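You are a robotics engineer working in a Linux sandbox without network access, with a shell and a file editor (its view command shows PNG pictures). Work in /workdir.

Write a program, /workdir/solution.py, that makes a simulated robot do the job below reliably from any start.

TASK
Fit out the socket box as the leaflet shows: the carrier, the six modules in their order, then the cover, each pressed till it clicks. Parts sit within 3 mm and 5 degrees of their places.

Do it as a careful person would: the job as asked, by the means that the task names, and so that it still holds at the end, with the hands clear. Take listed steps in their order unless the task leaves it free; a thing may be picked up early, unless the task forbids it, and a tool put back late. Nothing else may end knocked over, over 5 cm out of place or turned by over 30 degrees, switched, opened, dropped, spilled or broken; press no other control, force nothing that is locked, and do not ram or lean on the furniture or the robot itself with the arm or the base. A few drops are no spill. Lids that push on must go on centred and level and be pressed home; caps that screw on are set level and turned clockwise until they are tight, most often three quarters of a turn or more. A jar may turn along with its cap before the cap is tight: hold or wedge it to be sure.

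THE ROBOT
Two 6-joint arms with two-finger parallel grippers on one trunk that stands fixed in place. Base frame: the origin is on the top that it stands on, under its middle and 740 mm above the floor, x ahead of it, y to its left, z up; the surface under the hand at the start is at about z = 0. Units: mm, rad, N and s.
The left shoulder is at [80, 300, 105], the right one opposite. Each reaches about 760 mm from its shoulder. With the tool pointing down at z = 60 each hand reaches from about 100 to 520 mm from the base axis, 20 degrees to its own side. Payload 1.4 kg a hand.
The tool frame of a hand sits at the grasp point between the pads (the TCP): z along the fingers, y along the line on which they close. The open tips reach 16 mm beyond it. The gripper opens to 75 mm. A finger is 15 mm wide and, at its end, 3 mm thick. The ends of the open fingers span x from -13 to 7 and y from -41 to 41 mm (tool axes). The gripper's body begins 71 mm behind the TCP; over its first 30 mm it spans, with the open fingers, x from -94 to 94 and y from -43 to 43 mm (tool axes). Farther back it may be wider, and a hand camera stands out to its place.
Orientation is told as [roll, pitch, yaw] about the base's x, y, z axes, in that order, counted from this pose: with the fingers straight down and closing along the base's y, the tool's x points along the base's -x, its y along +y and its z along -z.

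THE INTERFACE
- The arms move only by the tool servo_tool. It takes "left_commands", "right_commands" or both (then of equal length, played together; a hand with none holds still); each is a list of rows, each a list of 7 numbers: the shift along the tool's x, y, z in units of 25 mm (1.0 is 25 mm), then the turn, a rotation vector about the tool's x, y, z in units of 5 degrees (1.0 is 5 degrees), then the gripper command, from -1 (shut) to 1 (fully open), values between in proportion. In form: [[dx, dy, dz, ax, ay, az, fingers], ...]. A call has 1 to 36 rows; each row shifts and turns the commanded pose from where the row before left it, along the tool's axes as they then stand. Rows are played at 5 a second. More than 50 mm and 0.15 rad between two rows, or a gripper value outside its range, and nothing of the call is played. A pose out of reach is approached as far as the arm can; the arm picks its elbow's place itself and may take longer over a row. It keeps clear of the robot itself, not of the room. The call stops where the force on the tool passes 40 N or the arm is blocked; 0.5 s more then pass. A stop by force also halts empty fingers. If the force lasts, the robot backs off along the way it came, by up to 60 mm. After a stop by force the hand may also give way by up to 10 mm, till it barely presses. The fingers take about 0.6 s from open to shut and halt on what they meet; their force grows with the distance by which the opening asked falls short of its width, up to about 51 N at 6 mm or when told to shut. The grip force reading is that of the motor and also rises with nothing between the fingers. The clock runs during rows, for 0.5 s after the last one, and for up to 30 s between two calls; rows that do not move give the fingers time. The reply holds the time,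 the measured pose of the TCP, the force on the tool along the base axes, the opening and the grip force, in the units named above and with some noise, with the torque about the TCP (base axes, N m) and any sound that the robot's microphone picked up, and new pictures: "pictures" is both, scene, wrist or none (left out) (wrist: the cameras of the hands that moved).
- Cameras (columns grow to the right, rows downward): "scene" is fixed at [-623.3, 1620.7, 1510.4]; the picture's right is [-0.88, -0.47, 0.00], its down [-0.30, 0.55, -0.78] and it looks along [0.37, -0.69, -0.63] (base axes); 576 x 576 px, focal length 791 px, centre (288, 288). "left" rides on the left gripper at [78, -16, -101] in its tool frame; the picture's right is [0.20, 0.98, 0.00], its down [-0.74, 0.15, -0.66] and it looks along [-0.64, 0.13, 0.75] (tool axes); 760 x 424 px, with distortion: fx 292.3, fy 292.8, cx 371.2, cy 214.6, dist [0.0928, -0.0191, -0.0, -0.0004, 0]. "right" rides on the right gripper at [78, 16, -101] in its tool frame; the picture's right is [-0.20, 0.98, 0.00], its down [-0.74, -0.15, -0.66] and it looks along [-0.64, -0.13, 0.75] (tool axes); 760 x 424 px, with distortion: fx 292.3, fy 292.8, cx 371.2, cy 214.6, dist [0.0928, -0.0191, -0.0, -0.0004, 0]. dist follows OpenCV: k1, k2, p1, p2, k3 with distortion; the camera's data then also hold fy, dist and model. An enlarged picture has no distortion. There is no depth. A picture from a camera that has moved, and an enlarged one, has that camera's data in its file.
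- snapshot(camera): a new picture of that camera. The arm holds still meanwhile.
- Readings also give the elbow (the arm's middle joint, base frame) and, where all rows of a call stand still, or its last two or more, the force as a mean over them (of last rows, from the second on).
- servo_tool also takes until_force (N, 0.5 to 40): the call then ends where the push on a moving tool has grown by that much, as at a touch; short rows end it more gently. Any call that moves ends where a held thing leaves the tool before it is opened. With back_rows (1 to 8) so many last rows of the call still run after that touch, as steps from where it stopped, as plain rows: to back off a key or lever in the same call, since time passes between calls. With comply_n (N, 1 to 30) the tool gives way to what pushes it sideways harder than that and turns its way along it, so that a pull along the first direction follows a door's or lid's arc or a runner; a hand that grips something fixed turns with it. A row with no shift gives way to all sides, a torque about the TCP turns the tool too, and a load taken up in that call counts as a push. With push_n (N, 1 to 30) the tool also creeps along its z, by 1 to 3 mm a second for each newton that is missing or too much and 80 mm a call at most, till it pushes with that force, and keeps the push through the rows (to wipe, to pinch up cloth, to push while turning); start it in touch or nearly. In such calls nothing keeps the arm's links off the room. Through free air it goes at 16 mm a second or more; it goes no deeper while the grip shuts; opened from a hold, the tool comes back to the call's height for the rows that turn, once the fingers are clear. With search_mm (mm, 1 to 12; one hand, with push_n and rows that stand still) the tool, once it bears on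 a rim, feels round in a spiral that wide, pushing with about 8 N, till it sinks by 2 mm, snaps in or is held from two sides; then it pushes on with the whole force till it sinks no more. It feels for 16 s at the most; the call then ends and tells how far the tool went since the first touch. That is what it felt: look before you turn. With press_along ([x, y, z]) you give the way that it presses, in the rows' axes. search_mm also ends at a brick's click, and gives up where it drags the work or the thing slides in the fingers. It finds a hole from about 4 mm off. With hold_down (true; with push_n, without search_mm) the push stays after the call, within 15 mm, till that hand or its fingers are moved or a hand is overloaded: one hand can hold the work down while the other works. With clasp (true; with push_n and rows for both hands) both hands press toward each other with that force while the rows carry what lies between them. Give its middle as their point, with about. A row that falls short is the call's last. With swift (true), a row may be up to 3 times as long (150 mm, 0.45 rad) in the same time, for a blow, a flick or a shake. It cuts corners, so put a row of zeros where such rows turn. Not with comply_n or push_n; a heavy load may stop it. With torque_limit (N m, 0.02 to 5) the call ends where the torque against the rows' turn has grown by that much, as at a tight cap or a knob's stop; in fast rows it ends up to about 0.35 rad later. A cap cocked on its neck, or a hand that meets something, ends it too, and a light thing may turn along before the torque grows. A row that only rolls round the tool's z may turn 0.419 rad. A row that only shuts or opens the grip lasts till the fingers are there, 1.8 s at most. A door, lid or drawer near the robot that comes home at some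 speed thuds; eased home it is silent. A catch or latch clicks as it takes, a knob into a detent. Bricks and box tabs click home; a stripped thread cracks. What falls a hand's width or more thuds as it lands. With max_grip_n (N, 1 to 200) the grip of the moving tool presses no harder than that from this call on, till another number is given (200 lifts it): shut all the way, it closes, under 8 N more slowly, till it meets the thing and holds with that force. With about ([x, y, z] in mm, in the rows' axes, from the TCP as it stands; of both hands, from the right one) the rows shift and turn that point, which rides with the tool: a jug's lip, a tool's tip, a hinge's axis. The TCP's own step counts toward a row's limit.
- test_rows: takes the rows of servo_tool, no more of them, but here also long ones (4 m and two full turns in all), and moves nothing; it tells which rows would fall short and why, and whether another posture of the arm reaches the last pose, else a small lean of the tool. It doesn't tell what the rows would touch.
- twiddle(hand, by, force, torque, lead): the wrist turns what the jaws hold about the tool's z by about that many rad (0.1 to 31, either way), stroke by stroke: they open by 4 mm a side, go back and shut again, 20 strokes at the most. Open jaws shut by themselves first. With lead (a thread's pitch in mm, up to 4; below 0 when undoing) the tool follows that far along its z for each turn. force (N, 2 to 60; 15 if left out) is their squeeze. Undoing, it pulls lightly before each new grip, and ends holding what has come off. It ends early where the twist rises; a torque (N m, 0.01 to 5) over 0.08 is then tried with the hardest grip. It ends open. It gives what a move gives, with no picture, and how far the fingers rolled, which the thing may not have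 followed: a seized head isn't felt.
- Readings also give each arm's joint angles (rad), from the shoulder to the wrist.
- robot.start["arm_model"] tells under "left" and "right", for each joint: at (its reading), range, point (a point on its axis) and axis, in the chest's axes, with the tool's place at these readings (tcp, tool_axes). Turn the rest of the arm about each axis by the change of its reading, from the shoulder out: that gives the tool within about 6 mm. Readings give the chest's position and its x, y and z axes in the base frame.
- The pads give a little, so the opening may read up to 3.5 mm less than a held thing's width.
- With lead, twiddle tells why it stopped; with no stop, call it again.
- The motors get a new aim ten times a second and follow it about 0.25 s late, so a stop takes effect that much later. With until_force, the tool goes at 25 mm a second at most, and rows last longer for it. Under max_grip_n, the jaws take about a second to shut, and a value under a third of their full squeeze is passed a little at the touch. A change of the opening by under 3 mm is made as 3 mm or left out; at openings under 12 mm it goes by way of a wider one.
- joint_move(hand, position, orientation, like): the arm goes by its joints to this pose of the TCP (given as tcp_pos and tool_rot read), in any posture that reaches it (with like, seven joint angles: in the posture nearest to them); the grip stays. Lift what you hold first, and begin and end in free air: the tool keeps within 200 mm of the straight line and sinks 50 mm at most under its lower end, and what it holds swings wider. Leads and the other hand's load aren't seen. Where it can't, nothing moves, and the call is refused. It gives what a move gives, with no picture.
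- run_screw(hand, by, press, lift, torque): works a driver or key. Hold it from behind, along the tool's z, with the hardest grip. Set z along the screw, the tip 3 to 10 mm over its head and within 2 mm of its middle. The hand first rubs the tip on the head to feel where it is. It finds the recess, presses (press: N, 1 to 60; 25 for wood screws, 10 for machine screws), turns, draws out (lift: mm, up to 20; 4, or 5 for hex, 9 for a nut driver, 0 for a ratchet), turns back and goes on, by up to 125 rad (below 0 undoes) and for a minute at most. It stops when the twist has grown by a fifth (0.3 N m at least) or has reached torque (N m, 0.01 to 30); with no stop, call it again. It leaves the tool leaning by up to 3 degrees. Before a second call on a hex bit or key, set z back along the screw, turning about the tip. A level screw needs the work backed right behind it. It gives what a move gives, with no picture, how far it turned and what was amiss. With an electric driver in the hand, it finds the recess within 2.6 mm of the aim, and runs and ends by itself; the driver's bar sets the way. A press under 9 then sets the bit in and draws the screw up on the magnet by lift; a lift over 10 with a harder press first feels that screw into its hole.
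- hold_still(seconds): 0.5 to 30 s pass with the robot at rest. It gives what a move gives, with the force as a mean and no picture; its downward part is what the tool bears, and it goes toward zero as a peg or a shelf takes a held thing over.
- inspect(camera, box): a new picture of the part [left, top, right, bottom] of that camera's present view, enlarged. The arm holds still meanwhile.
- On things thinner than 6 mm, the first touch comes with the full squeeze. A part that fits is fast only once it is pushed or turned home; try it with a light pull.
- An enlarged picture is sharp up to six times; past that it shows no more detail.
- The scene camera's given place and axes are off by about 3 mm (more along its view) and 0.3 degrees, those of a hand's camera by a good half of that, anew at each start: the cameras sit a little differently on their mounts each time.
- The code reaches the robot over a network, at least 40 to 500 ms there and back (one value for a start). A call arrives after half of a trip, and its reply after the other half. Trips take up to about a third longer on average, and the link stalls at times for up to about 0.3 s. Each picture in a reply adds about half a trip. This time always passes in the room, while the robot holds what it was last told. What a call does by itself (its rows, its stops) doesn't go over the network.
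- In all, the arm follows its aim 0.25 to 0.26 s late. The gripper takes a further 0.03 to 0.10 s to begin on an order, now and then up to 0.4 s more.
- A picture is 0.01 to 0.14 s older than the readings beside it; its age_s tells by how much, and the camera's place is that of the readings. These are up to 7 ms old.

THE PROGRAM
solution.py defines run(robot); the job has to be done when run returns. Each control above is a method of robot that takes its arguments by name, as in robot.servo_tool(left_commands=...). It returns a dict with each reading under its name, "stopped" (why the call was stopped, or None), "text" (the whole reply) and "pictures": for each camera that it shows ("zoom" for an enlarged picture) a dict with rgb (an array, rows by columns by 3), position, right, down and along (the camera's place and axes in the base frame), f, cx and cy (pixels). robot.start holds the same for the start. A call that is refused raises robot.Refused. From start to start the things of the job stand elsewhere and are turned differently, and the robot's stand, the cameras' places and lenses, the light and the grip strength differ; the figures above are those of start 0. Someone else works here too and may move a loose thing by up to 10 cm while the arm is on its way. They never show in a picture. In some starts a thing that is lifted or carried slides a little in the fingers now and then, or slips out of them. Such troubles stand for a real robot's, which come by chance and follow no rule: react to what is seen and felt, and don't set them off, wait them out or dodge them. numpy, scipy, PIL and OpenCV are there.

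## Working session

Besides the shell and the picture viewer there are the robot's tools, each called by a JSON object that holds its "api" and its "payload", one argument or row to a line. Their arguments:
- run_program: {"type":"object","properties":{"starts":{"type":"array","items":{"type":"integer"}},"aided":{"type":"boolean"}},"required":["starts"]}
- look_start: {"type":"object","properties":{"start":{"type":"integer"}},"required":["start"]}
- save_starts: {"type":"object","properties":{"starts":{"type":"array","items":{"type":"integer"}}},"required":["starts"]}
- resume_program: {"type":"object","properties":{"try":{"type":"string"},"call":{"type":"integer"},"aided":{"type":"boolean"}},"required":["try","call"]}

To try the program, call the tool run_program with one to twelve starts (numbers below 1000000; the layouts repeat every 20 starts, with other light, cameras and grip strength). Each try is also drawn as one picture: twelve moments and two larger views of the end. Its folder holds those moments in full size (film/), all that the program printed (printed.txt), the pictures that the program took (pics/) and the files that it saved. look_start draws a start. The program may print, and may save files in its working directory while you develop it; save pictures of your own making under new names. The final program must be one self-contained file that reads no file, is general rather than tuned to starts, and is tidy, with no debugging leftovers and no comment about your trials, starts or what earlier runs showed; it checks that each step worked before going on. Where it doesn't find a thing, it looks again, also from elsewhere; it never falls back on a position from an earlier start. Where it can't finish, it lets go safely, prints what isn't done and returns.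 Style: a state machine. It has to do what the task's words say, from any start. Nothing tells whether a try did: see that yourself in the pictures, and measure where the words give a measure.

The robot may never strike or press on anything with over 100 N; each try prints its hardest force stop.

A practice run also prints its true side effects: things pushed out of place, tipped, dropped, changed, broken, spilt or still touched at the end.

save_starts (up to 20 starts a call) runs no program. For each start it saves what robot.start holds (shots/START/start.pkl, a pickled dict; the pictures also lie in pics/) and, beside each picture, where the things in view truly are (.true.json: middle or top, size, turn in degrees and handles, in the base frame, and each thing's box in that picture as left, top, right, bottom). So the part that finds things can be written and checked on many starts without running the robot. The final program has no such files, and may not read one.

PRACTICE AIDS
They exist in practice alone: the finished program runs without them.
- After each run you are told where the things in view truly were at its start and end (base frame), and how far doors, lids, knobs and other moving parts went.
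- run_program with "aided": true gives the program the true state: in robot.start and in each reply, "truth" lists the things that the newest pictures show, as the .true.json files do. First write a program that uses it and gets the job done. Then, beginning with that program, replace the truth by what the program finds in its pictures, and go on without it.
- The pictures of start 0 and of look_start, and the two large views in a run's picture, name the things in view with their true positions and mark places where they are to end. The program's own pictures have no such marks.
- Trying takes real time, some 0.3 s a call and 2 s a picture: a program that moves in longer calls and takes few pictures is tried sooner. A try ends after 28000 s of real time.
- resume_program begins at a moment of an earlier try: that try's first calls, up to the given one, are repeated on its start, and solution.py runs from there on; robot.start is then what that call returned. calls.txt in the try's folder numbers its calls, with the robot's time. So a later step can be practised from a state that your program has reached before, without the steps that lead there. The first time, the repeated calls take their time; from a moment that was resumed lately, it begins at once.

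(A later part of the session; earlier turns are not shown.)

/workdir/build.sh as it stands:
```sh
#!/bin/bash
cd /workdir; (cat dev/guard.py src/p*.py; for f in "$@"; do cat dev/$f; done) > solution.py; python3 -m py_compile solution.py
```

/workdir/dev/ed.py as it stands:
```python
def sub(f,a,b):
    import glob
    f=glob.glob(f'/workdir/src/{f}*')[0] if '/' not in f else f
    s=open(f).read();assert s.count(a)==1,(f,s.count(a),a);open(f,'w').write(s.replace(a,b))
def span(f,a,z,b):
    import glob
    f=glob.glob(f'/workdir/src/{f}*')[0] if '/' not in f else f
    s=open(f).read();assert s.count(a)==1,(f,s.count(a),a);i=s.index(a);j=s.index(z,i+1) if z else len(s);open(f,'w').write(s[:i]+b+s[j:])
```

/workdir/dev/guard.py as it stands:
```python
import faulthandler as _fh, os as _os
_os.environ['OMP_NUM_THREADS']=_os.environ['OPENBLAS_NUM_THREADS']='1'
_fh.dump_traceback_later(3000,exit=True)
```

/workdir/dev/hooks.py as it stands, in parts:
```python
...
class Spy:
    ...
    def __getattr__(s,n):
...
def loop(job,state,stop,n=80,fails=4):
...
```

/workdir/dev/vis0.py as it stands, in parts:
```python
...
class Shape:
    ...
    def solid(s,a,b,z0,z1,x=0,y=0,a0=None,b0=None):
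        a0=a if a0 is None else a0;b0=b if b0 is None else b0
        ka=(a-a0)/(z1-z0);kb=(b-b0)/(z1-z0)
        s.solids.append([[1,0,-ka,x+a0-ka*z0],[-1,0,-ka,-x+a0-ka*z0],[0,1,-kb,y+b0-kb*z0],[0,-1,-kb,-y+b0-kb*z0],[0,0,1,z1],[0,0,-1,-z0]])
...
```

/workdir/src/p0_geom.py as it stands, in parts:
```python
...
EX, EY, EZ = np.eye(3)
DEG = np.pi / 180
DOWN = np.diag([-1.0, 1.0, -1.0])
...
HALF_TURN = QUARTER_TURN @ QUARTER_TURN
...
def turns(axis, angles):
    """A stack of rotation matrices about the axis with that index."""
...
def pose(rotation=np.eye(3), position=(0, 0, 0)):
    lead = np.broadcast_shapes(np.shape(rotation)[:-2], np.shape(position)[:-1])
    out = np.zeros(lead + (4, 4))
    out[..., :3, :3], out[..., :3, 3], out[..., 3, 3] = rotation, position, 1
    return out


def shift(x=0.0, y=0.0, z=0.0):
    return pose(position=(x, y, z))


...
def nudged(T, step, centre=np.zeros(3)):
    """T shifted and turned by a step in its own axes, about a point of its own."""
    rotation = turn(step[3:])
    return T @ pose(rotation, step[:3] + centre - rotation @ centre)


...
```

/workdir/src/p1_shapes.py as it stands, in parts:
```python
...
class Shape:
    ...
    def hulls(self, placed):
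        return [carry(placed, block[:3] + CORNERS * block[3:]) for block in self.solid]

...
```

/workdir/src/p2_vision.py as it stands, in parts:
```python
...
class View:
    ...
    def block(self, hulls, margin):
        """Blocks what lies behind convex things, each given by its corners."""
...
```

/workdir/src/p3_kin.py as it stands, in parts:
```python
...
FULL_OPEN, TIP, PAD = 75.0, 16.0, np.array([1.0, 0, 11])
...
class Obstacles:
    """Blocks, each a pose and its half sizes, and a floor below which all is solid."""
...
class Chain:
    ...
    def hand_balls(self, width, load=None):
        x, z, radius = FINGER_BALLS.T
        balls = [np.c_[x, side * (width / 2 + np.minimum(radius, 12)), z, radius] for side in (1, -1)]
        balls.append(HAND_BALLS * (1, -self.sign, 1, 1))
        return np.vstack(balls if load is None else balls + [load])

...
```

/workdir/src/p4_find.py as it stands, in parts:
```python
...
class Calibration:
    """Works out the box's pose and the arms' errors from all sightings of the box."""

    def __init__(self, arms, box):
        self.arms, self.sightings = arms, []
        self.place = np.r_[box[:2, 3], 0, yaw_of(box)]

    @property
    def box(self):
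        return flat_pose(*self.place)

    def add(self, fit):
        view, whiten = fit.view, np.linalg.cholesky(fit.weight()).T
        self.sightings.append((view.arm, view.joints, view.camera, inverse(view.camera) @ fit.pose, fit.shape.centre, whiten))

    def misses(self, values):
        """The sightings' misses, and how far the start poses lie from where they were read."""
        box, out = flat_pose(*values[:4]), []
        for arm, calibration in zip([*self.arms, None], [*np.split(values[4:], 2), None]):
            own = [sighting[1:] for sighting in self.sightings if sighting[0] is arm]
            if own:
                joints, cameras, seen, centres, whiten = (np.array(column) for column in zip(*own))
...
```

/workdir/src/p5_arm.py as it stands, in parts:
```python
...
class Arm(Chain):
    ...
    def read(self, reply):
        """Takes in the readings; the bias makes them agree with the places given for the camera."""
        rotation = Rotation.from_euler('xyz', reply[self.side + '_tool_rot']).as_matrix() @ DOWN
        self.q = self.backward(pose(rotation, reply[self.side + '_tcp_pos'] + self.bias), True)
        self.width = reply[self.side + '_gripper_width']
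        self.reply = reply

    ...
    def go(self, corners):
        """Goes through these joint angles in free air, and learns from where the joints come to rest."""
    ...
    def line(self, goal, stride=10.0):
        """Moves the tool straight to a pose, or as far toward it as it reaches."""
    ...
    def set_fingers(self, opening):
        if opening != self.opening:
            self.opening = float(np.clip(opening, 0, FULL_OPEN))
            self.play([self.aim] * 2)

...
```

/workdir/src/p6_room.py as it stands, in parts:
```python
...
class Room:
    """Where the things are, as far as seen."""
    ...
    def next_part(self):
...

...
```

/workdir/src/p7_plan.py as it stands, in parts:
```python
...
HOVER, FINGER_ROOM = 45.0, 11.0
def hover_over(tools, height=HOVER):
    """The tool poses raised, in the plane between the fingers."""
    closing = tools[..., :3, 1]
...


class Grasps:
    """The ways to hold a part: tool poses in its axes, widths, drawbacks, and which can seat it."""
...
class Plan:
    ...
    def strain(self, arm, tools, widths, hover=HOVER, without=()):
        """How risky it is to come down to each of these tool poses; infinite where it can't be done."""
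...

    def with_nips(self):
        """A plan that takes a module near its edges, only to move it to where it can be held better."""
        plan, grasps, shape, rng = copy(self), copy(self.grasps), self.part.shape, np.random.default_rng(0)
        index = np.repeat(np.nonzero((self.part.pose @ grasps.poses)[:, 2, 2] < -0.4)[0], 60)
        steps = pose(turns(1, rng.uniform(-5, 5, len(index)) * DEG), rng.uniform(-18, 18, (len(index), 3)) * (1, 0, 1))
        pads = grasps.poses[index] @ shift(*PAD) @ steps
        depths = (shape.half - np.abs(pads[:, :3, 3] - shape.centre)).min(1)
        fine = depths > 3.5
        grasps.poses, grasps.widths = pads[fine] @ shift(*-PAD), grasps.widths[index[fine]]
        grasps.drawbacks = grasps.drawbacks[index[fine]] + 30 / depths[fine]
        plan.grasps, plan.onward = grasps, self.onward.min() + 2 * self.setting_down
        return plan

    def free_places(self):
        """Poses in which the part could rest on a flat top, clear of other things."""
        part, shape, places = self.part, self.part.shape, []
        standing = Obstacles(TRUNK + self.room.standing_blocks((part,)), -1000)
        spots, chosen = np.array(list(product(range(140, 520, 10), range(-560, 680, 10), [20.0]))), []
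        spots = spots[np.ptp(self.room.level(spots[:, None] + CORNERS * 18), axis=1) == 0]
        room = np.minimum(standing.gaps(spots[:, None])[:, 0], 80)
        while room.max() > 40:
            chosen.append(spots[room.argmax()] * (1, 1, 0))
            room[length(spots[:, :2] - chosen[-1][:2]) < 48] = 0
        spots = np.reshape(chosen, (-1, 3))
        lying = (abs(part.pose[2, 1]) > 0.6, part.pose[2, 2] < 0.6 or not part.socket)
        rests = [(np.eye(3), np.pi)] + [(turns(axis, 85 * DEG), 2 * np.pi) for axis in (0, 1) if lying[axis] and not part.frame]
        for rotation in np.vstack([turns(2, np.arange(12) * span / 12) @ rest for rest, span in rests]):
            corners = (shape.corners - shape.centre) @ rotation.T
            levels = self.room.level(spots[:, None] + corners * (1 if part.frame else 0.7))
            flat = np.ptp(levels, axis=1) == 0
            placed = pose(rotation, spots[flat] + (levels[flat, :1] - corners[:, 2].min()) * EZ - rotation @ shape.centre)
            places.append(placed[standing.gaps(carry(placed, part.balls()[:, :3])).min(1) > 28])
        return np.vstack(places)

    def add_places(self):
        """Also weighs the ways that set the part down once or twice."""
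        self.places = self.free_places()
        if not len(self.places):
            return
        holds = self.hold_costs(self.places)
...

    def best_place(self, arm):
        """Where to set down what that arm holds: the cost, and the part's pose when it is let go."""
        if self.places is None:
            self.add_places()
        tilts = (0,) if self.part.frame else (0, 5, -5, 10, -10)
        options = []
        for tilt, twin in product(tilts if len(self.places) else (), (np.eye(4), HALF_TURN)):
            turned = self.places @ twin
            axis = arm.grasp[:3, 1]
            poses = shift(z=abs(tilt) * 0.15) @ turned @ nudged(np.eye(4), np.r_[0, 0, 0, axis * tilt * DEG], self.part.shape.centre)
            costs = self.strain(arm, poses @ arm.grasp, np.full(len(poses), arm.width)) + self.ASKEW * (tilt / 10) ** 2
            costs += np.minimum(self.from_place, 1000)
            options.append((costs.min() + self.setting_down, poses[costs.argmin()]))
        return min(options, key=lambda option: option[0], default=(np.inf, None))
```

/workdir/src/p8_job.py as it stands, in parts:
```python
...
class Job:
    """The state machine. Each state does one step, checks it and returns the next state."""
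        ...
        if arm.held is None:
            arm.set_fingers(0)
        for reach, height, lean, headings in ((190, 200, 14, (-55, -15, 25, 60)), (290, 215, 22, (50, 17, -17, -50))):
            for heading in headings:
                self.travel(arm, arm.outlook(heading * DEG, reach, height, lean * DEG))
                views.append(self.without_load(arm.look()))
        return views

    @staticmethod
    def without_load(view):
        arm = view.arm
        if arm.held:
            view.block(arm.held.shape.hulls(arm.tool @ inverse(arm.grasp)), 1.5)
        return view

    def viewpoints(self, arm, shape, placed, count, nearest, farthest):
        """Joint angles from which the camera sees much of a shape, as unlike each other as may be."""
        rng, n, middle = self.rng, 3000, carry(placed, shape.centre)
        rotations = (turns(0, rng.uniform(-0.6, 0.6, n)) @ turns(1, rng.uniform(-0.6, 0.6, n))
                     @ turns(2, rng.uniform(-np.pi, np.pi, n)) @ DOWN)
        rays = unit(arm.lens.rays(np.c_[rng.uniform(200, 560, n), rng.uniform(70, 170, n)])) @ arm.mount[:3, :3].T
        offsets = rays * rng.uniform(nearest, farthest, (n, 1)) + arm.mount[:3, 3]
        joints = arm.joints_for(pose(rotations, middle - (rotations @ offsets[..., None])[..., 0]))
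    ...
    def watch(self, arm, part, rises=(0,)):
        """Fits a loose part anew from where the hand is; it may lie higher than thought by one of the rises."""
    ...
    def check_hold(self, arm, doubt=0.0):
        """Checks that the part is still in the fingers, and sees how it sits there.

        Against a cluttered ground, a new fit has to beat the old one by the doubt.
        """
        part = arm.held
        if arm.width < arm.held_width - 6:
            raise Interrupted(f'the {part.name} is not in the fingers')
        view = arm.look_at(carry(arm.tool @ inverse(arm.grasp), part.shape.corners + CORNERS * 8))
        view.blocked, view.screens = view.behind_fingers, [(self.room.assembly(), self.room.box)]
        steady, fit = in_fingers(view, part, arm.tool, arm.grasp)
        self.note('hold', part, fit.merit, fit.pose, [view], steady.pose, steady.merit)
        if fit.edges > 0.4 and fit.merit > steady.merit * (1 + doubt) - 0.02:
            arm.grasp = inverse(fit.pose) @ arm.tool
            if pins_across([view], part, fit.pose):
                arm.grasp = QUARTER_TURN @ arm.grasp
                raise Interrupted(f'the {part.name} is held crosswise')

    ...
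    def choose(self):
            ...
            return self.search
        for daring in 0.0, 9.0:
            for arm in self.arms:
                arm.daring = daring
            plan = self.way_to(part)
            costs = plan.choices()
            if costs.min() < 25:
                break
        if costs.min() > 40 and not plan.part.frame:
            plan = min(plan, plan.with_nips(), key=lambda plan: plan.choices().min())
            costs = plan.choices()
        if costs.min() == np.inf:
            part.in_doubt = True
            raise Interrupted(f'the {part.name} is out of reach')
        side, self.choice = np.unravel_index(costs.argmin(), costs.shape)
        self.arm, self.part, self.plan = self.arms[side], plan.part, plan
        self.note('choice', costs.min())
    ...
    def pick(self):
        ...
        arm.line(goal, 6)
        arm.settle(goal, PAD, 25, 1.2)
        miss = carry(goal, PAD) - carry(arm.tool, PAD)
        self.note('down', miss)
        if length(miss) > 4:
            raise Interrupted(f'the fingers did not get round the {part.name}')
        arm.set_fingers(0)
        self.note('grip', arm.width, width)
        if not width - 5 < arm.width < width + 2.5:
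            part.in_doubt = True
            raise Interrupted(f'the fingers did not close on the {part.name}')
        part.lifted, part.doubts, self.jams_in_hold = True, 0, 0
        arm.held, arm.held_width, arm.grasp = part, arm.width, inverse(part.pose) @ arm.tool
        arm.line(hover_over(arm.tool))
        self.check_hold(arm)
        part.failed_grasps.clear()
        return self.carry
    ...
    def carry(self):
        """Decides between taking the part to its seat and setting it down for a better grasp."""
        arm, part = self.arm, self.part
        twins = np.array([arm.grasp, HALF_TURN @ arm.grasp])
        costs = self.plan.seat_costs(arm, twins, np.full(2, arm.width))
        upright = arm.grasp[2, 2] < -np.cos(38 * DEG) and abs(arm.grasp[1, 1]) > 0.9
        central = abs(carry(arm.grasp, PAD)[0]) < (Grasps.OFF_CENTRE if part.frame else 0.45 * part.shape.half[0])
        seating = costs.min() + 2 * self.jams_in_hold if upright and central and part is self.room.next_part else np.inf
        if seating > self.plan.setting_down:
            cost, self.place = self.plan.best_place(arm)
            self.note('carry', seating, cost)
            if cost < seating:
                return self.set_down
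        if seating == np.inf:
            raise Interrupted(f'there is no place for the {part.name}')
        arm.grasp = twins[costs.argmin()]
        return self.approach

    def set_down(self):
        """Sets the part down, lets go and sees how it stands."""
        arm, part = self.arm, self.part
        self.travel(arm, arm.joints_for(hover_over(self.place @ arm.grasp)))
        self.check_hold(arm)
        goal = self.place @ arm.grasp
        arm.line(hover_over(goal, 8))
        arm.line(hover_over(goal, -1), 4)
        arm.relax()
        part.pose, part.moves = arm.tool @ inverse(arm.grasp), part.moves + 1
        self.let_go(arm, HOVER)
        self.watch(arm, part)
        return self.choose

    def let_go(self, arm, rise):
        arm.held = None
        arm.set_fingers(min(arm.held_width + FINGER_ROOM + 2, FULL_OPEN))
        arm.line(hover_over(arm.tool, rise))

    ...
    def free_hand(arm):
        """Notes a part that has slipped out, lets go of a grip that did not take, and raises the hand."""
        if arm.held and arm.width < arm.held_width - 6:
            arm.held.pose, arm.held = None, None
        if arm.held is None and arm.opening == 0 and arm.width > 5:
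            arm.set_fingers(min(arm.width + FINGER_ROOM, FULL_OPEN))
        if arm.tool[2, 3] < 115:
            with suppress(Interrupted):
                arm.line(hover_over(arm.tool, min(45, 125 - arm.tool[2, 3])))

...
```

```bash
cd /workdir && cp -r src dev/src_044 && grep -h "grip" runs/039_start12*/log.txt | awk '{printf "%s/%s ", $4,$5}' | cut -c1-500; echo; cat > /tmp/e.py <<'EOF'
exec(open('/workdir/dev/ed.py').read())
span('p7','    def with_nips(self):','    def free_places(self):','''    def with_nips(self):
        """A plan that takes the part in some poor way, only to move it to where it can be held better."""
        plan, grasps, rng = copy(self), copy(self.grasps), np.random.default_rng(self.part.moves)
        nips = self.wall_nips if self.part.frame else self.edge_nips
        grasps.poses, grasps.widths, grasps.drawbacks = nips(rng)
        plan.grasps, plan.onward = grasps, self.onward.min() + 2 * self.setting_down
        return plan

    def edge_nips(self, rng):
        """Grasps near a module's edges: their poses, widths and drawbacks."""
        grasps, shape = self.grasps, self.part.shape
        index = np.repeat(np.nonzero((self.part.pose @ grasps.poses)[:, 2, 2] < -0.4)[0], 60)
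        steps = pose(turns(1, rng.uniform(-5, 5, len(index)) * DEG), rng.uniform(-18, 18, (len(index), 3)) * (1, 0, 1))
        pads = grasps.poses[index] @ shift(*PAD) @ steps
        depths = (shape.half - np.abs(pads[:, :3, 3] - shape.centre)).min(1)
        fine = depths > 3.5
        return pads[fine] @ shift(*-PAD), grasps.widths[index[fine]], grasps.drawbacks[index[fine]] + 30 / depths[fine]

    def wall_nips(self, rng):
        """Grasps on one wall of a frame, with a finger inside it: their poses, widths and drawbacks."""
        shape, n = self.part.shape, 6000
        walls = shape.solid[rng.integers(4, size=n)]
        ends = walls[:, 3] < walls[:, 4]
        widths = 2 * np.where(ends, walls[:, 3], walls[:, 4])
        pads = walls[:, :3] + rng.uniform(-1, 1, (n, 3)) * np.maximum(walls[:, 3:] - 10, 0)
        pads[:, 2] = rng.uniform(5, 2 * shape.half[2] - 4, n)
        leans = rng.uniform(-np.pi, np.pi, n)
        poses = pose(turns(2, np.pi * (rng.integers(2, size=n) + ends / 2)) @ turns(1, leans) @ DOWN, pads) @ shift(*-PAD)
        hands = [self.room.arms[0].hand_balls(width + FINGER_ROOM) for width in widths]
        points, radii = np.array(hands)[..., :3], hands[0][:, 3]
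        own = Obstacles([(self.part.pose @ shift(*block[:3]), block[3:]) for block in shape.solid], -1000)
        tools = self.part.pose @ poses
        gaps = np.min([(own.gaps(points @ np.swapaxes(at[:, :3, :3], 1, 2) + at[:, None, :3, 3]) - radii).min(1)
                       for at in (tools, hover_over(tools, 7), hover_over(tools, 20))], axis=0)
        fine = (gaps > 1.5) & (tools[:, 2, 2] < -0.45)
        unrighted = np.maximum(np.abs(leans) - np.where(ends, 40, 25) * DEG, 0) * np.where(ends, 1, 3)
        return poses[fine], widths[fine], ((4 / gaps) ** 2 + np.abs(pads[:, 0]) / 25 + 15 * unrighted)[fine]

''')
span('p7','    def best_place(self, arm):',None,'XXX') if 0 else None
s=open('/workdir/src/p7_plan.py').read()
i=s.index('    def best_place(self, arm):')
s=s[:i]+'''    def best_place(self, arm):
        """Where to set down what that arm holds: the cost, and the part's pose when it is let go.

        A part that can't be set flat from its grasp is let go on an edge, as little tilted as may be.
        """
        if self.places is None:
            self.add_places()
        part, best = self.part, (np.inf, None)
        axis, outline = EX if part.frame else arm.grasp[:3, 1], np.vstack(part.shape.hulls(np.eye(4)))
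        tilts = sorted([*range(-180, 180, 10), 5, -5], key=abs) if len(self.places) else ()
        for tilt, twin in product(tilts, (np.eye(4), HALF_TURN)):
            penalty = self.setting_down + self.ASKEW * min((tilt / 10) ** 2, 6 + abs(tilt) / 10)
            if penalty + min(self.from_place.min(), 1000) > best[0]:
                break
            poses = self.places @ twin @ nudged(np.eye(4), np.r_[0, 0, 0, axis * tilt * DEG], part.shape.centre)
            sunk = carry(self.places, outline)[..., 2].min(1) - carry(poses, outline)[..., 2].min(1)
            poses[:, 2, 3] += sunk if abs(tilt) > 10 or part.frame else abs(tilt) * 0.15
            costs = self.strain(arm, poses @ arm.grasp, np.full(len(poses), arm.width)) + np.minimum(self.from_place, 1000)
            if costs.min() + penalty < best[0]:
                best = costs.min() + penalty, poses[costs.argmin()]
        return best


'''
open('/workdir/src/p7_plan.py','w').write(s)
sub('p8',"if costs.min() > 40 and not plan.part.frame:","if costs.min() > 40:")
sub('p8',"""        central = abs(carry(arm.grasp, PAD)[0]) < (Grasps.OFF_CENTRE if part.frame else 0.45 * part.shape.half[0])
""","""        central = (np.abs(carry(arm.grasp, PAD)[:2]) < (Grasps.OFF_CENTRE if part.frame else 0.45 * part.shape.half[0], 10)).all()
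""")
sub('p8',"        if arm.width < arm.held_width - 6:\n            raise","        if arm.emptied:\n            raise")
sub('p8',"        if arm.held and arm.width < arm.held_width - 6:","        if arm.held and arm.emptied:")
sub('p8',"arm.opening == 0 and arm.width > 5:","arm.opening == 0 and arm.width > 0.5:")
sub('p8',"if not width - 5 < arm.width < width + 2.5:","if not max(width - 5, 0.5) < arm.width < width + 2.5:")
sub('p5',"""    @property
    def load(self):""","""    @property
    def emptied(self):
        \"\"\"Whether the fingers have closed beyond the width at which they took hold.\"\"\"
        return self.width < max(self.held_width - 6, 0.4 * self.held_width)

    @property
    def load(self):""")
sub('p8',"""        self.let_go(arm, HOVER)
        self.watch(arm, part)""","""        self.let_go(arm, HOVER, 45 if part.frame and part.pose[2, 2] < 0.9 else 0)
        self.watch(arm, part)""")
sub('p8',"""    def let_go(self, arm, rise):
        arm.held = None
        arm.set_fingers(min(arm.held_width + FINGER_ROOM + 2, FULL_OPEN))
""","""    @staticmethod
    def let_go(arm, rise, retreat=0):
        arm.held = None
        arm.set_fingers(min(arm.held_width + FINGER_ROOM + 2, FULL_OPEN))
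        if retreat:
            arm.line(arm.tool @ shift(z=-retreat))
""")
EOF
python3 /tmp/e.py; tail -c 300 dev/src_044/p7_plan.py | cat -A | tail -4; head -c 120 src/p8_job.py | cat -A | head -3
```

```text
50.9/51.8 44.5/44.5 44.1/44.5 44.1/44.5 44.1/44.5 44.1/44.5 44.1/44.5 44.1/44.5 44.1/44.5 44.1/44.5 44.1/44.5 44.1/44.5 44.1/44.5 44.1/44.5 58.9/60.0 50.8/51.8 44.0/44.5 44.2/44.5 43.8/44.5 43.8/44.5 43.8/44.5 44.0/44.5 44.0/44.5 43.8/44.5 44.0/44.5 44.0/44.5 43.8/44.5 44.2/44.5 59.2/60.0 51.0/51.8 44.2/44.5 44.2/44.5 44.0/44.5 44.0/44.5 44.2/44.5 44.0/44.5 44.0/44.5 44.0/44.5 44.0/44.5 44.0/44.5 44.2/44.5 59.0/60.0 51.0/51.8 44.0/44.5 44.0/44.5 44.0/44.5 44.0/44.5 43.8/44.5 44.0/44.5 44.0/44.5 

            options.append((costs.min() + self.setting_down, poses[costs.argmin()]))$
        return min(options, key=lambda option: option[0], default=(np.inf, None))$
$
$
# ---------------------------------------------------------------- the job$
$
class Job:$
```

```bash
cd /workdir && python3 - <<'EOF'
p='/workdir/src/p7_plan.py';s=open(p).read().rstrip('\n')+'\n\n';open(p,'w').write(s)
EOF
cat > dev/x9.py <<'EOF'
def droptest(spy,job,state,seed,most=6):
    rng=np.random.default_rng(seed);cur=[''];S=dict(left=rng.integers(4,45),drops=0,bad=0,target=int(rng.integers(2))*-1,stuck=set())
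    Room.next_part=property(lambda room:room.parts[S['target']])
    base=spy.__getattr__('servo_tool')
    def servo_tool(**k):
        key=[x for x in k if x.endswith('_commands')][0];arm=job.arms[key[0]=='r'];rows=k[key]
        if arm.held and arm.held.frame and abs(carry(arm.grasp,PAD)[1])<10 and abs(carry(arm.grasp,PAD)[0])<88 and len(rows)>6 and cur[0] in('pick','approach','steer','set_down'):
            if S['left']>len(rows) and cur[0]!='steer':S['left']-=len(rows);return base(**k)
            name=arm.held.name;n=int(np.clip(S['left'],3,min(len(rows),28)));S.update(left=rng.integers(4,60),drops=S['drops']+1,bad=0)
            o=base(**{key:rows[:n]+[[0]*6+[min(1,2*(arm.width+12)/75-1)]]*3+[[0]*6+[-1]]*4})
            spy.snapshot(camera='scene');t=TR[name];b=TR['box'];d=turns(2,-b['yaw']*DEG)@(np.array(t['centre'])-b['centre']*np.array([1,1,0]))
            o['stopped']=f"DROP {name} {np.round(d)} tilt {t['tilt']} yaw {(t['yaw']-b['yaw']+90)%180-90:.0f}"
            return o
        return base(**k)
    spy.servo_tool=servo_tool
    def stop(job,state):
        cur[0]=state.__name__
        if cur[0]=='recover':S['bad']+=1
        if S['bad']>4:
            print('STUCK',job.room.next_part.name);S['stuck'].add(S['target']);S.update(target=-1-S['target'],bad=0);job.searches=2
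            return len(S['stuck'])==2 or not job.room.next_part.pose is not None
        return cur[0]=='approach' and S['drops']>=most
    loop(job,state,stop,300,40)
def run(robot):
    spy=Spy(robot);job=Job(spy)
    droptest(spy,job,job.survey,int(abs(robot.start['left_tcp_pos'][0])*1000+abs(robot.start['right_tcp_pos'][1])*7777))
EOF
./build.sh hooks.py x9.py
```

```text
(no output)
```

{"api": "run_program", "payload": {
  "starts": [17,0,3,5,9,12,14,19],
  "aided": true
}}

```text
start 17: the program ran to its end; ended at 1426 s after 587 calls; force stops 0; side effects: none; picture: runs/046_start17/film.png
truly, at the start (base frame, mm): socket box middle [262.0, -22.0, 29.0], turned -95.0 degrees; carrier frame middle [326.0, 217.0, 16.0], turned 169.0 degrees; white power socket middle [400.0, -391.0, 28.0], turned -139.0 degrees; black rocker module middle [226.0, -246.0, 19.0], turned -169.0 degrees; yellow charger module middle [311.0, -394.0, 20.0], turned -111.0 degrees; green pilot light middle [353.0, -218.0, 20.0], turned 9.0 degrees; blue dimmer module middle [425.0, -255.0, 20.0], turned 97.0 degrees; red power socket middle [212.0, -314.0, 24.0], turned 172.0 degrees; cover frame middle [423.0, 299.0, 19.0], turned 178.0 degrees; socket cover board middle [327.0, 309.0, 5.0], turned -95.0 degrees; socket module board middle [330.0, -320.0, 5.0], turned -90.0 degrees; socket strip leaflet middle [570.0, -47.0, 133.0], turned -90.0 degrees
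truly, at the end (base frame, mm): socket box middle [262.0, -22.0, 29.0], turned -95.0 degrees; carrier frame middle [393.0, -34.0, 7.0], turned 85.0 degrees; white power socket middle [400.0, -391.0, 28.0], turned -139.0 degrees; black rocker module middle [226.0, -246.0, 19.0], turned -169.0 degrees; yellow charger module middle [311.0, -394.0, 20.0], turned -111.0 degrees; green pilot light middle [353.0, -218.0, 20.0], turned 9.0 degrees; blue dimmer module middle [425.0, -255.0, 20.0], turned 97.0 degrees; cover frame middle [129.0, -10.0, 10.0], turned 84.0 degrees; socket cover board middle [327.0, 309.0, 5.0], turned -95.0 degrees; socket strip leaflet middle [570.0, -47.0, 133.0], turned -90.0 degrees; socket module board middle [330.0, -320.0, 5.0], turned -90.0 degrees
157 approach DROP carrier [-184.   76.   13.] tilt 6 yaw 63
213 approach DROP carrier [  1. 132.   7.] tilt 180 yaw 0
258 pick the carrier is not as it was
265 choose the carrier is out of reach
269 choose the carrier is out of reach
273 choose the carrier is out of reach
STUCK carrier
290 approach DROP cover [  -0. -134.   10.] tilt 180 yaw -1
364 choose the cover is out of reach
426 pick the cover is not as it was
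505 search the cover is not in sight
587 search the cover is not in sight
STUCK cover

start 0: the program ran to its end; ended at 1118 s after 483 calls; force stops 0; side effects: ss cover is still touched; picture: runs/046_start0/film.png
truly, at the start (base frame, mm): socket box middle [244.0, 71.0, 29.0], turned -44.0 degrees; carrier frame middle [175.0, 425.0, 16.0], turned -20.0 degrees; white power socket middle [302.0, -226.0, 28.0], turned 18.0 degrees; black rocker module middle [367.0, -287.0, 20.0], turned -16.0 degrees; yellow charger module middle [267.0, -337.0, 20.0], turned -159.0 degrees; green pilot light middle [383.0, -189.0, 20.0], turned 91.0 degrees; blue dimmer module middle [173.0, -153.0, 17.0], turned -180.0 degrees; red power socket middle [173.0, -259.0, 25.0], turned -178.0 degrees; cover frame middle [324.0, 377.0, 19.0], turned -94.0 degrees; socket module board middle [286.0, -246.0, 5.0], turned -90.0 degrees; socket cover board middle [272.0, 381.0, 5.0], turned -94.0 degrees; socket strip leaflet middle [518.0, 85.0, 133.0], turned -91.0 degrees
truly, at the end (base frame, mm): socket box middle [244.0, 71.0, 29.0], turned -44.0 degrees; carrier frame middle [175.0, 425.0, 16.0], turned -20.0 degrees; black rocker module middle [367.0, -287.0, 20.0], turned -16.0 degrees; yellow charger module middle [267.0, -337.0, 20.0], turned -159.0 degrees; blue dimmer module middle [173.0, -153.0, 17.0], turned -180.0 degrees; red power socket middle [173.0, -259.0, 25.0], turned -178.0 degrees; cover frame middle [243.0, 71.0, 112.0], turned 136.0 degrees; socket cover board middle [272.0, 381.0, 5.0], turned -94.0 degrees; socket strip leaflet middle [518.0, 85.0, 133.0], turned -91.0 degrees; socket module board middle [286.0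, -246.0, 5.0], turned -90.0 degrees
134 pick DROP cover [-155.  276.   19.] tilt 0 yaw -50
190 approach DROP cover [-136.  265.   19.] tilt 0 yaw -46
251 steer DROP cover [-0. -8. 68.] tilt 0 yaw 1
311 steer DROP cover [ -0. -16.  68.] tilt 0 yaw -3
374 steer DROP cover [ 0.  0. 69.] tilt 0 yaw 0
428 pick DROP cover [ 0.  0. 69.] tilt 0 yaw 0

start 3: the program ran to its end; ended at 1682 s after 739 calls; force stops 0; side effects: ss carrier is still touched; picture: runs/046_start3/film.png
truly, at the start (base frame, mm): socket box middle [278.0, -32.0, 29.0], turned 2.0 degrees; carrier frame middle [267.0, 339.0, 16.0], turned 109.0 degrees; white power socket middle [383.0, -428.0, 26.0], turned 147.0 degrees; black rocker module middle [381.0, -213.0, 20.0], turned 38.0 degrees; yellow charger module middle [293.0, -399.0, 20.0], turned -20.0 degrees; green pilot light middle [431.0, -276.0, 17.0], turned 2.0 degrees; blue dimmer module middle [432.0, -343.0, 17.0], turned 2.0 degrees; red power socket middle [332.0, -317.0, 28.0], turned 106.0 degrees; cover frame middle [437.0, 319.0, 19.0], turned -140.0 degrees; socket cover board middle [341.0, 296.0, 5.0], turned -90.0 degrees; socket module board middle [320.0, -309.0, 5.0], turned -88.0 degrees; socket strip leaflet middle [570.0, -30.0, 133.0], turned -90.0 degrees
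truly, at the end (base frame, mm): socket box middle [278.0, -32.0, 29.0], turned 2.0 degrees; carrier frame middle [166.0, 147.0, 50.0], turned -90.0 degrees; white power socket middle [383.0, -428.0, 26.0], turned 147.0 degrees; black rocker module middle [381.0, -213.0, 20.0], turned 38.0 degrees; yellow charger module middle [293.0, -399.0, 20.0], turned -20.0 degrees; green pilot light middle [431.0, -276.0, 17.0], turned 2.0 degrees; blue dimmer module middle [432.0, -343.0, 17.0], turned 2.0 degrees; red power socket middle [332.0, -317.0, 28.0], turned 106.0 degrees; cover frame middle [280.0, -160.0, 10.0], turned -173.0 degrees; socket cover board middle [341.0, 296.0, 5.0], turned -90.0 degrees; socket module board middle [320.0, -309.0, 5.0], turned -88.0 degrees; grille filter board middle [300.0, 150.0, -310.0], turned -90.0 degrees; socket strip leaflet middle [570.0, -30.0, 133.0], turned -90.0 degrees
138 steer DROP cover [ 3. -1. 69.] tilt 0 yaw 0
201 pick DROP cover [ 4.  4. 68.] tilt 0 yaw 0
259 approach DROP cover [  -2. -128.   10.] tilt 180 yaw 5
303 pick the cover is not as it was
313 pick the cover is not as it was
362 pick the cover is not as it was
415 pick the cover is not as it was
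STUCK cover
436 steer DROP carrier [ 0.  1. 60.] tilt 0 yaw 0
528 search the cover is not in sight
540 pick DROP carrier [ 0.  0. 60.] tilt 0 yaw 0
631 steer DROP carrier [-22.  95.   7.] tilt 180 yaw -1
711 set_down the carrier is not as it was

start 5: the program ran to its end; ended at 2993 s after 1149 calls; force stops 0; side effects: ss carrier is still touched; picture: runs/046_start5/film.png
truly, at the start (base frame, mm): socket box middle [267.0, 134.0, 29.0], turned -176.0 degrees; carrier frame middle [253.0, 432.0, 16.0], turned 52.0 degrees; white power socket middle [343.0, -325.0, 28.0], turned 104.0 degrees; black rocker module middle [284.0, -147.0, 20.0], turned -129.0 degrees; yellow charger module middle [428.0, -279.0, 16.0], turned 16.0 degrees; green pilot light middle [228.0, -116.0, 20.0], turned 164.0 degrees; blue dimmer module middle [351.0, -99.0, 17.0], turned 92.0 degrees; red power socket middle [262.0, -289.0, 28.0], turned 146.0 degrees; cover frame middle [438.0, 412.0, 19.0], turned -53.0 degrees; socket cover board middle [329.0, 386.0, 5.0], turned -92.0 degrees; socket module board middle [314.0, -221.0, 5.0], turned -88.0 degrees; socket strip leaflet middle [564.0, -20.0, 133.0], turned -90.0 degrees
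truly, at the end (base frame, mm): socket box middle [267.0, 134.0, 29.0], turned -176.0 degrees; carrier frame middle [253.0, 432.0, 59.0], turned 52.0 degrees; black rocker module middle [284.0, -147.0, 20.0], turned -129.0 degrees; yellow charger module middle [428.0, -279.0, 16.0], turned 16.0 degrees; blue dimmer module middle [351.0, -99.0, 17.0], turned 92.0 degrees; red power socket middle [262.0, -289.0, 28.0], turned 146.0 degrees; cover frame middle [275.0, 7.0, 10.0], turned -176.0 degrees; socket cover board middle [329.0, 386.0, 5.0], turned -92.0 degrees; socket module board middle [314.0, -221.0, 5.0], turned -88.0 degrees
134 approach DROP cover [-182.  -75.   20.] tilt 22 yaw 83
198 search the cover is not in sight
284 search the cover is not in sight
374 search the cover is not in sight
492 steer DROP cover [-1.  0. 69.] tilt 0 yaw 0
553 steer DROP cover [ 0.  0. 69.] tilt 0 yaw 1
612 approach DROP cover [-26. -86.  21.] tilt 24 yaw 0
676 search the cover is not in sight
763 steer DROP cover [ 1. -2. 69.] tilt 0 yaw 0
819 approach DROP cover [  1. 127.  10.] tilt 180 yaw 0
876 search the cover is not in sight
956 search the cover is not in sight
1045 search the cover is not in sight
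1134 search the cover is not in sight
STUCK cover

start 9: the program ran to its end; ended at 1583 s after 701 calls; force stops 0; side effects: ss carrier is still touched; picture: runs/046_start9/film.png
truly, at the start (base frame, mm): socket box middle [293.0, 83.0, 29.0], turned -93.0 degrees; carrier frame middle [161.0, 301.0, 13.0], turned -91.0 degrees; white power socket middle [365.0, -318.0, 28.0], turned 166.0 degrees; black rocker module middle [271.0, -116.0, 20.0], turned 102.0 degrees; yellow charger module middle [380.0, -192.0, 20.0], turned 37.0 degrees; green pilot light middle [269.0, -213.0, 20.0], turned 85.0 degrees; blue dimmer module middle [180.0, -108.0, 17.0], turned 177.0 degrees; red power socket middle [190.0, -186.0, 28.0], turned 178.0 degrees; cover frame middle [394.0, 423.0, 18.0], turned -23.0 degrees; socket module board middle [286.0, -212.0, 5.0], turned -93.0 degrees; socket cover board middle [275.0, 377.0, 5.0], turned -92.0 degrees; socket strip leaflet middle [525.0, 77.0, 133.0], turned -92.0 degrees
truly, at the end (base frame, mm): socket box middle [291.0, 82.0, 29.0], turned -94.0 degrees; carrier frame middle [140.0, 43.0, 50.0], turned 105.0 degrees; black rocker module middle [271.0, -116.0, 20.0], turned 102.0 degrees; green pilot light middle [269.0, -213.0, 20.0], turned 85.0 degrees; blue dimmer module middle [180.0, -108.0, 17.0], turned 177.0 degrees; red power socket middle [190.0, -186.0, 28.0], turned 178.0 degrees; cover frame middle [394.0, 423.0, 18.0], turned -23.0 degrees; socket module board middle [286.0, -212.0, 5.0], turned -93.0 degrees; socket cover board middle [275.0, 377.0, 5.0], turned -92.0 degrees; socket strip leaflet middle [525.0, 77.0, 133.0], turned -92.0 degrees
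147 set_down DROP carrier [ -35. -113.   38.] tilt 162 yaw 73
214 search the carrier is not in sight
305 steer DROP carrier [-1. 11. 65.] tilt 180 yaw 6
360 pick DROP carrier [ 1. 10. 65.] tilt 180 yaw 6
436 steer DROP carrier [-2. -1. 65.] tilt 180 yaw 1
536 approach DROP carrier [  7. -18.  65.] tilt 180 yaw -2
588 pick the fingers did not close on the carrier
616 approach DROP carrier [ 4. 90.  7.] tilt 0 yaw 0

start 12: the program ran to its end; ended at 2547 s after 1050 calls; force stops 0; side effects: none; picture: runs/046_start12/film.png
truly, at the start (base frame, mm): socket box middle [294.0, 161.0, 29.0], turned -175.0 degrees; carrier frame middle [219.0, 474.0, 14.0], turned 97.0 degrees; white power socket middle [449.0, -149.0, 25.0], turned -177.0 degrees; black rocker module middle [328.0, 32.0, 20.0], turned -120.0 degrees; yellow charger module middle [267.0, -188.0, 18.0], turned -82.0 degrees; green pilot light middle [426.0, -26.0, 20.0], turned -129.0 degrees; blue dimmer module middle [259.0, -122.0, 20.0], turned -118.0 degrees; red power socket middle [288.0, -68.0, 28.0], turned -92.0 degrees; cover frame middle [391.0, 621.0, 19.0], turned -43.0 degrees; socket strip leaflet middle [571.0, 262.0, 133.0], turned -88.0 degrees; socket module board middle [338.0, -73.0, 5.0], turned -92.0 degrees; socket cover board middle [321.0, 543.0, 5.0], turned -86.0 degrees
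truly, at the end (base frame, mm): socket box middle [298.0, 253.0, 29.0], turned -176.0 degrees; carrier frame middle [290.0, 331.0, 18.0], turned 4.0 degrees; white power socket middle [448.0, -149.0, 25.0], turned -177.0 degrees; black rocker module middle [328.0, 32.0, 20.0], turned -120.0 degrees; yellow charger module middle [267.0, -188.0, 18.0], turned -82.0 degrees; green pilot light middle [426.0, -26.0, 20.0], turned -129.0 degrees; blue dimmer module middle [259.0, -122.0, 20.0], turned -118.0 degrees; red power socket middle [288.0, -68.0, 28.0], turned -92.0 degrees; cover frame middle [316.0, 213.0, 48.0], turned 13.0 degrees; socket cover board middle [321.0, 543.0, 5.0], turned -86.0 degrees
55 survey the box is not where it was
187 pick DROP cover [-117. -360.   19.] tilt 0 yaw -47
250 steer DROP cover [ 2. -8. 68.] tilt 0 yaw -3
308 approach DROP cover [-14.  39.  49.] tilt 40 yaw 9
377 search the cover is not in sight
476 search the cover is not in sight
572 search the cover is not in sight
667 search the cover is not in sight
STUCK cover
685 approach DROP carrier [-16. -17.  67.] tilt 11 yaw 18
783 search the cover is not in sight
799 approach DROP carrier [  3. -78.  18.] tilt 34 yaw 0
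924 search the cover is not in sight
928 pick the carrier is not as it was
1050 search the carrier is not in sight

start 14: the program ran to its end; ended at 1774 s after 732 calls; force stops 0; side effects: none; picture: runs/046_start14/film.png
truly, at the start (base frame, mm): socket box middle [211.0, 62.0, 29.0], turned -34.0 degrees; carrier frame middle [209.0, 408.0, 16.0], turned -88.0 degrees; white power socket middle [300.0, -309.0, 28.0], turned -106.0 degrees; black rocker module middle [274.0, -142.0, 20.0], turned 13.0 degrees; yellow charger module middle [216.0, -342.0, 18.0], turned -88.0 degrees; green pilot light middle [381.0, -182.0, 20.0], turned -23.0 degrees; blue dimmer module middle [383.0, -257.0, 20.0], turned -69.0 degrees; red power socket middle [211.0, -218.0, 28.0], turned -129.0 degrees; cover frame middle [366.0, 434.0, 19.0], turned -20.0 degrees; socket module board middle [284.0, -226.0, 5.0], turned -88.0 degrees; socket cover board middle [264.0, 381.0, 5.0], turned -85.0 degrees; socket strip leaflet middle [527.0, 72.0, 133.0], turned -88.0 degrees
truly, at the end (base frame, mm): socket box middle [211.0, 62.0, 29.0], turned -34.0 degrees; carrier frame middle [165.0, -11.0, 26.0], turned 140.0 degrees; black rocker module middle [274.0, -142.0, 20.0], turned 13.0 degrees; yellow charger module middle [216.0, -342.0, 18.0], turned -88.0 degrees; green pilot light middle [381.0, -182.0, 20.0], turned -23.0 degrees; red power socket middle [211.0, -218.0, 28.0], turned -129.0 degrees; cover frame middle [150.0, -37.0, 15.0], turned -37.0 degrees; socket cover board middle [264.0, 381.0, 5.0], turned -85.0 degrees; socket module board middle [284.0, -226.0, 5.0], turned -88.0 degrees; socket strip leaflet middle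 [527.0, 72.0, 133.0], turned -88.0 degrees
136 approach DROP cover [   5. -118.   14.] tilt 177 yaw -3
206 search the cover is not in sight
277 pick the cover is not as it was
286 pick the cover is not as it was
364 search the cover is not in sight
STUCK cover
377 pick DROP carrier [-194.  290.   16.] tilt 0 yaw -54
483 search the cover is not in sight
501 approach DROP carrier [  2. -72.  28.] tilt 5 yaw 0
606 search the cover is not in sight
626 approach DROP carrier [  3. -86.  26.] tilt 7 yaw -6
732 search the cover is not in sight

start 19: the program ran to its end; ended at 1115 s after 525 calls; force stops 0; side effects: ss carrier is still touched; picture: runs/046_start19/film.png
truly, at the start (base frame, mm): socket box middle [289.0, 26.0, 29.0], turned 152.0 degrees; carrier frame middle [221.0, 397.0, 15.0], turned -83.0 degrees; white power socket middle [433.0, -320.0, 28.0], turned 109.0 degrees; black rocker module middle [228.0, -335.0, 17.0], turned -159.0 degrees; yellow charger module middle [298.0, -327.0, 20.0], turned -4.0 degrees; green pilot light middle [283.0, -199.0, 20.0], turned -63.0 degrees; blue dimmer module middle [207.0, -183.0, 16.0], turned -174.0 degrees; red power socket middle [363.0, -215.0, 28.0], turned -47.0 degrees; cover frame middle [438.0, 384.0, 19.0], turned -165.0 degrees; socket cover board middle [329.0, 322.0, 5.0], turned -92.0 degrees; socket module board middle [331.0, -266.0, 5.0], turned -84.0 degrees; socket strip leaflet middle [577.0, 86.0, 133.0], turned -93.0 degrees
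truly, at the end (base frame, mm): socket box middle [289.0, 26.0, 29.0], turned 152.0 degrees; carrier frame middle [287.0, 28.0, 106.0], turned 151.0 degrees; white power socket middle [433.0, -320.0, 28.0], turned 109.0 degrees; black rocker module middle [228.0, -335.0, 17.0], turned -159.0 degrees; yellow charger module middle [298.0, -327.0, 20.0], turned -4.0 degrees; green pilot light middle [283.0, -199.0, 20.0], turned -63.0 degrees; blue dimmer module middle [207.0, -183.0, 16.0], turned -174.0 degrees; red power socket middle [363.0, -215.0, 28.0], turned -47.0 degrees; cover frame middle [438.0, 384.0, 19.0], turned -165.0 degrees; socket strip leaflet middle [577.0, 86.0, 133.0], turned -93.0 degrees; socket module board middle [331.0, -266.0, 5.0], turned -84.0 degrees; socket cover board middle [329.0, 322.0, 5.0], turned -92.0 degrees
136 approach DROP carrier [  43. -189.   16.] tilt 0 yaw 59
193 pick DROP carrier [  42. -190.   16.] tilt 0 yaw 59
260 steer DROP carrier [ 0. -1. 60.] tilt 0 yaw 0
328 steer DROP carrier [ 0.  0. 60.] tilt 0 yaw 0
391 pick DROP carrier [ 0.  0. 60.] tilt 0 yaw 0
462 steer DROP carrier [ 4. -0. 62.] tilt 2 yaw -1
```

```bash
cd /workdir && sed -n '/^def runlog/,$p' dev/lib.py | cut -c1-200 | head -40; for s in 17 3 9 14 5; do echo == $s; grep -E "study (carrier|cover)" runs/046_start$s/log.txt | grep -E "/(1[5-8][0-9]|2[0-9]) yaw" | head -7 | cut -c1-100; done
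```

```text
def runlog(run,tags=None):
    L=[e for e in pickle.load(open(f'/workdir/runs/{run}/log.pkl','rb')) if tags is None or e['tag'] in tags]
    for e in L:e['views']=[unpack(v) for v in e.get('views',[])]
    return L
PARTS={p.name:p for p in parts_in_order()}
K6=np.array([1,1,1,57.3,57.3,57.3])
def assembly(fitted):
    r=Room([None,None])
    for p,f in zip(r.parts,fitted):p.fitted=f
    return r.assembly()
def shown(e,k=0,sc=1,raw=False):
    v=e['views'][k];m=assembly(e['fitted']) if e['tag']=='box' else PARTS[e['part']].shape
    im=bgr(v,sc)
    if not raw:
        b=cv2.resize(v.blocked,im.shape[1::-1])>0;im[b]=im[b]*.7+np.array([0,0,40])
        if e['P'] is not None:draw(v,m,e['P'],sc,im)
    return label(im,f"{e['n']} {e['tag']} {e['part']} {e['m']:.2f}")
sys.modules['sol']=sys.modules['__main__']
def ck(run,n):
    job=pickle.load(open(f'/workdir/runs/{run}/ck{n}.pkl','rb'))[0]
    for p in job.room.parts:
        for k,v in dict(in_doubt=False,failed_grasps=[],moves=0).items():p.__dict__.setdefault(k,v)
    for a in job.arms:a.__dict__.setdefault('barred',np.zeros((0,6)));a.daring=float(os.environ.get('DARE',0))
    return job
def alllog(runs,tags,f=lambda e:True):
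    out=[]
    for r in runs:
        for d in sorted(glob.glob(f'/workdir/runs/{r}*')):
            if not os.path.exists(d+'/log.pkl'):continue
            for e in pickle.load(open(d+'/log.pkl','rb')):
                if e['tag'] in tags and f(e):e['run']=d.split('/')[-1];e['packed']=e.pop('views',[]);out.append(e)
    return out
def opened(e):e=dict(e);e['views']=[unpack(v) for v in e['packed']];return e
== 17
[253 102] study carrier 0.53  [-0.5 -0.3 -6. ] tilt 6/180 yaw 0
[265 106] study carrier 0.56  [ 1.6  0.4 -9. ] tilt 14/180 yaw 1
[269 109] study carrier 0.59  [ 3.5  0.2 -9.1] tilt 15/180 yaw -0
[273 113] study carrier 0.54  [ 1.5  0.  -9. ] tilt 13/180 yaw 0
[357 122] study cover 0.48  [-0.3  3.2 -9.6] tilt 4/180 yaw 0
[361 136] study carrier 0.45  [-1.6 -3.1 -2.1] tilt 7/180 yaw -1
[370 140] study cover 0.34  [-1.1  0.1 -7.8] tilt 2/180 yaw -0
== 3
[300 116] study cover 0.45  [-0.8  1.3  1.3] tilt 1/180 yaw 0
[308 119] study cover 0.44  [-2.2 -1.5 -1.5] tilt 4/180 yaw -0
[318 122] study cover 0.41  [ 0.4 -0.2 -1.8] tilt 1/180 yaw 0
[359 128] study cover 0.44  [-4.1  1.2  1.7] tilt 2/180 yaw 0
[368 131] study cover 0.41  [ 1.  -1.2 -6.6] tilt 6/180 yaw -1
[409 137] study cover 0.44  [ 7.1  1.2 -1.3] tilt 3/180 yaw -0
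[505 154] study cover 0.25  [ 56.6  97.3 -20.1] tilt 2/180 yaw -5
== 9
[188 71] study carrier 0.36  [ 0.8 -3.  -9.5] tilt 11/162 yaw -4
[192 74] study carrier 0.31  [ -1.3  -2.6 -12.6] tilt 7/162 yaw -5
[198 78] study carrier 0.31  [ 40.2 -15.1  14.5] tilt 1/162 yaw 1
[205 80] study carrier 0.38  [ 42.4 -12.6  12.6] tilt 7/162 yaw 2
[210 83] study carrier 0.21  [110.3 629.6 -36.6] tilt 5/162 yaw 20
[214 85] study carrier 0.30  [ 66.3 -48.7   8.5] tilt 3/162 yaw -72
[286 102] study carrier 0.45  [ 0.5 -1.5 -4.5] tilt 13/162 yaw -0
== 14
[177 67] study cover 0.25  [51.  93.8 25.2] tilt 8/177 yaw 1
[184 69] study cover 0.36  [-0.4 -3.9 -1.9] tilt 4/177 yaw -0
[190 72] study cover 0.28  [ 95.7  63.1 -12.4] tilt 6/177 yaw 3
[194 74] study cover 0.47  [61.3 98.1 36.4] tilt 10/177 yaw 3
[202 77] study cover 0.26  [-44.7   2.5  56.8] tilt 13/177 yaw 0
[206 79] study cover 0.19  [  0.6 -15.9  45.8] tilt 13/177 yaw -1
[274 96] study cover 0.43  [ 3.5 -7.5  2. ] tilt 0/177 yaw -0
== 5
[176 67] study cover 0.41  [-177.3  -85.8   35.2] tilt 4/22 yaw -82
[180 70] study cover 0.30  [ 11.6  15.7 -17.1] tilt 4/22 yaw -0
[184 72] study cover 0.29  [  8.7 -25.3 -21.8] tilt 3/22 yaw 1
[188 75] study cover 0.37  [-165.8  -89.2   12.8] tilt 4/22 yaw -83
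[192 77] study cover 0.47  [-176.6  -86.5   27.9] tilt 0/22 yaw -83
[198 80] study cover 0.24  [-219.9  -60.8   -1.7] tilt 3/22 yaw -82
[269 97] study cover 0.38  [ 15.8   3.9 -10.8] tilt 4/22 yaw 0
```

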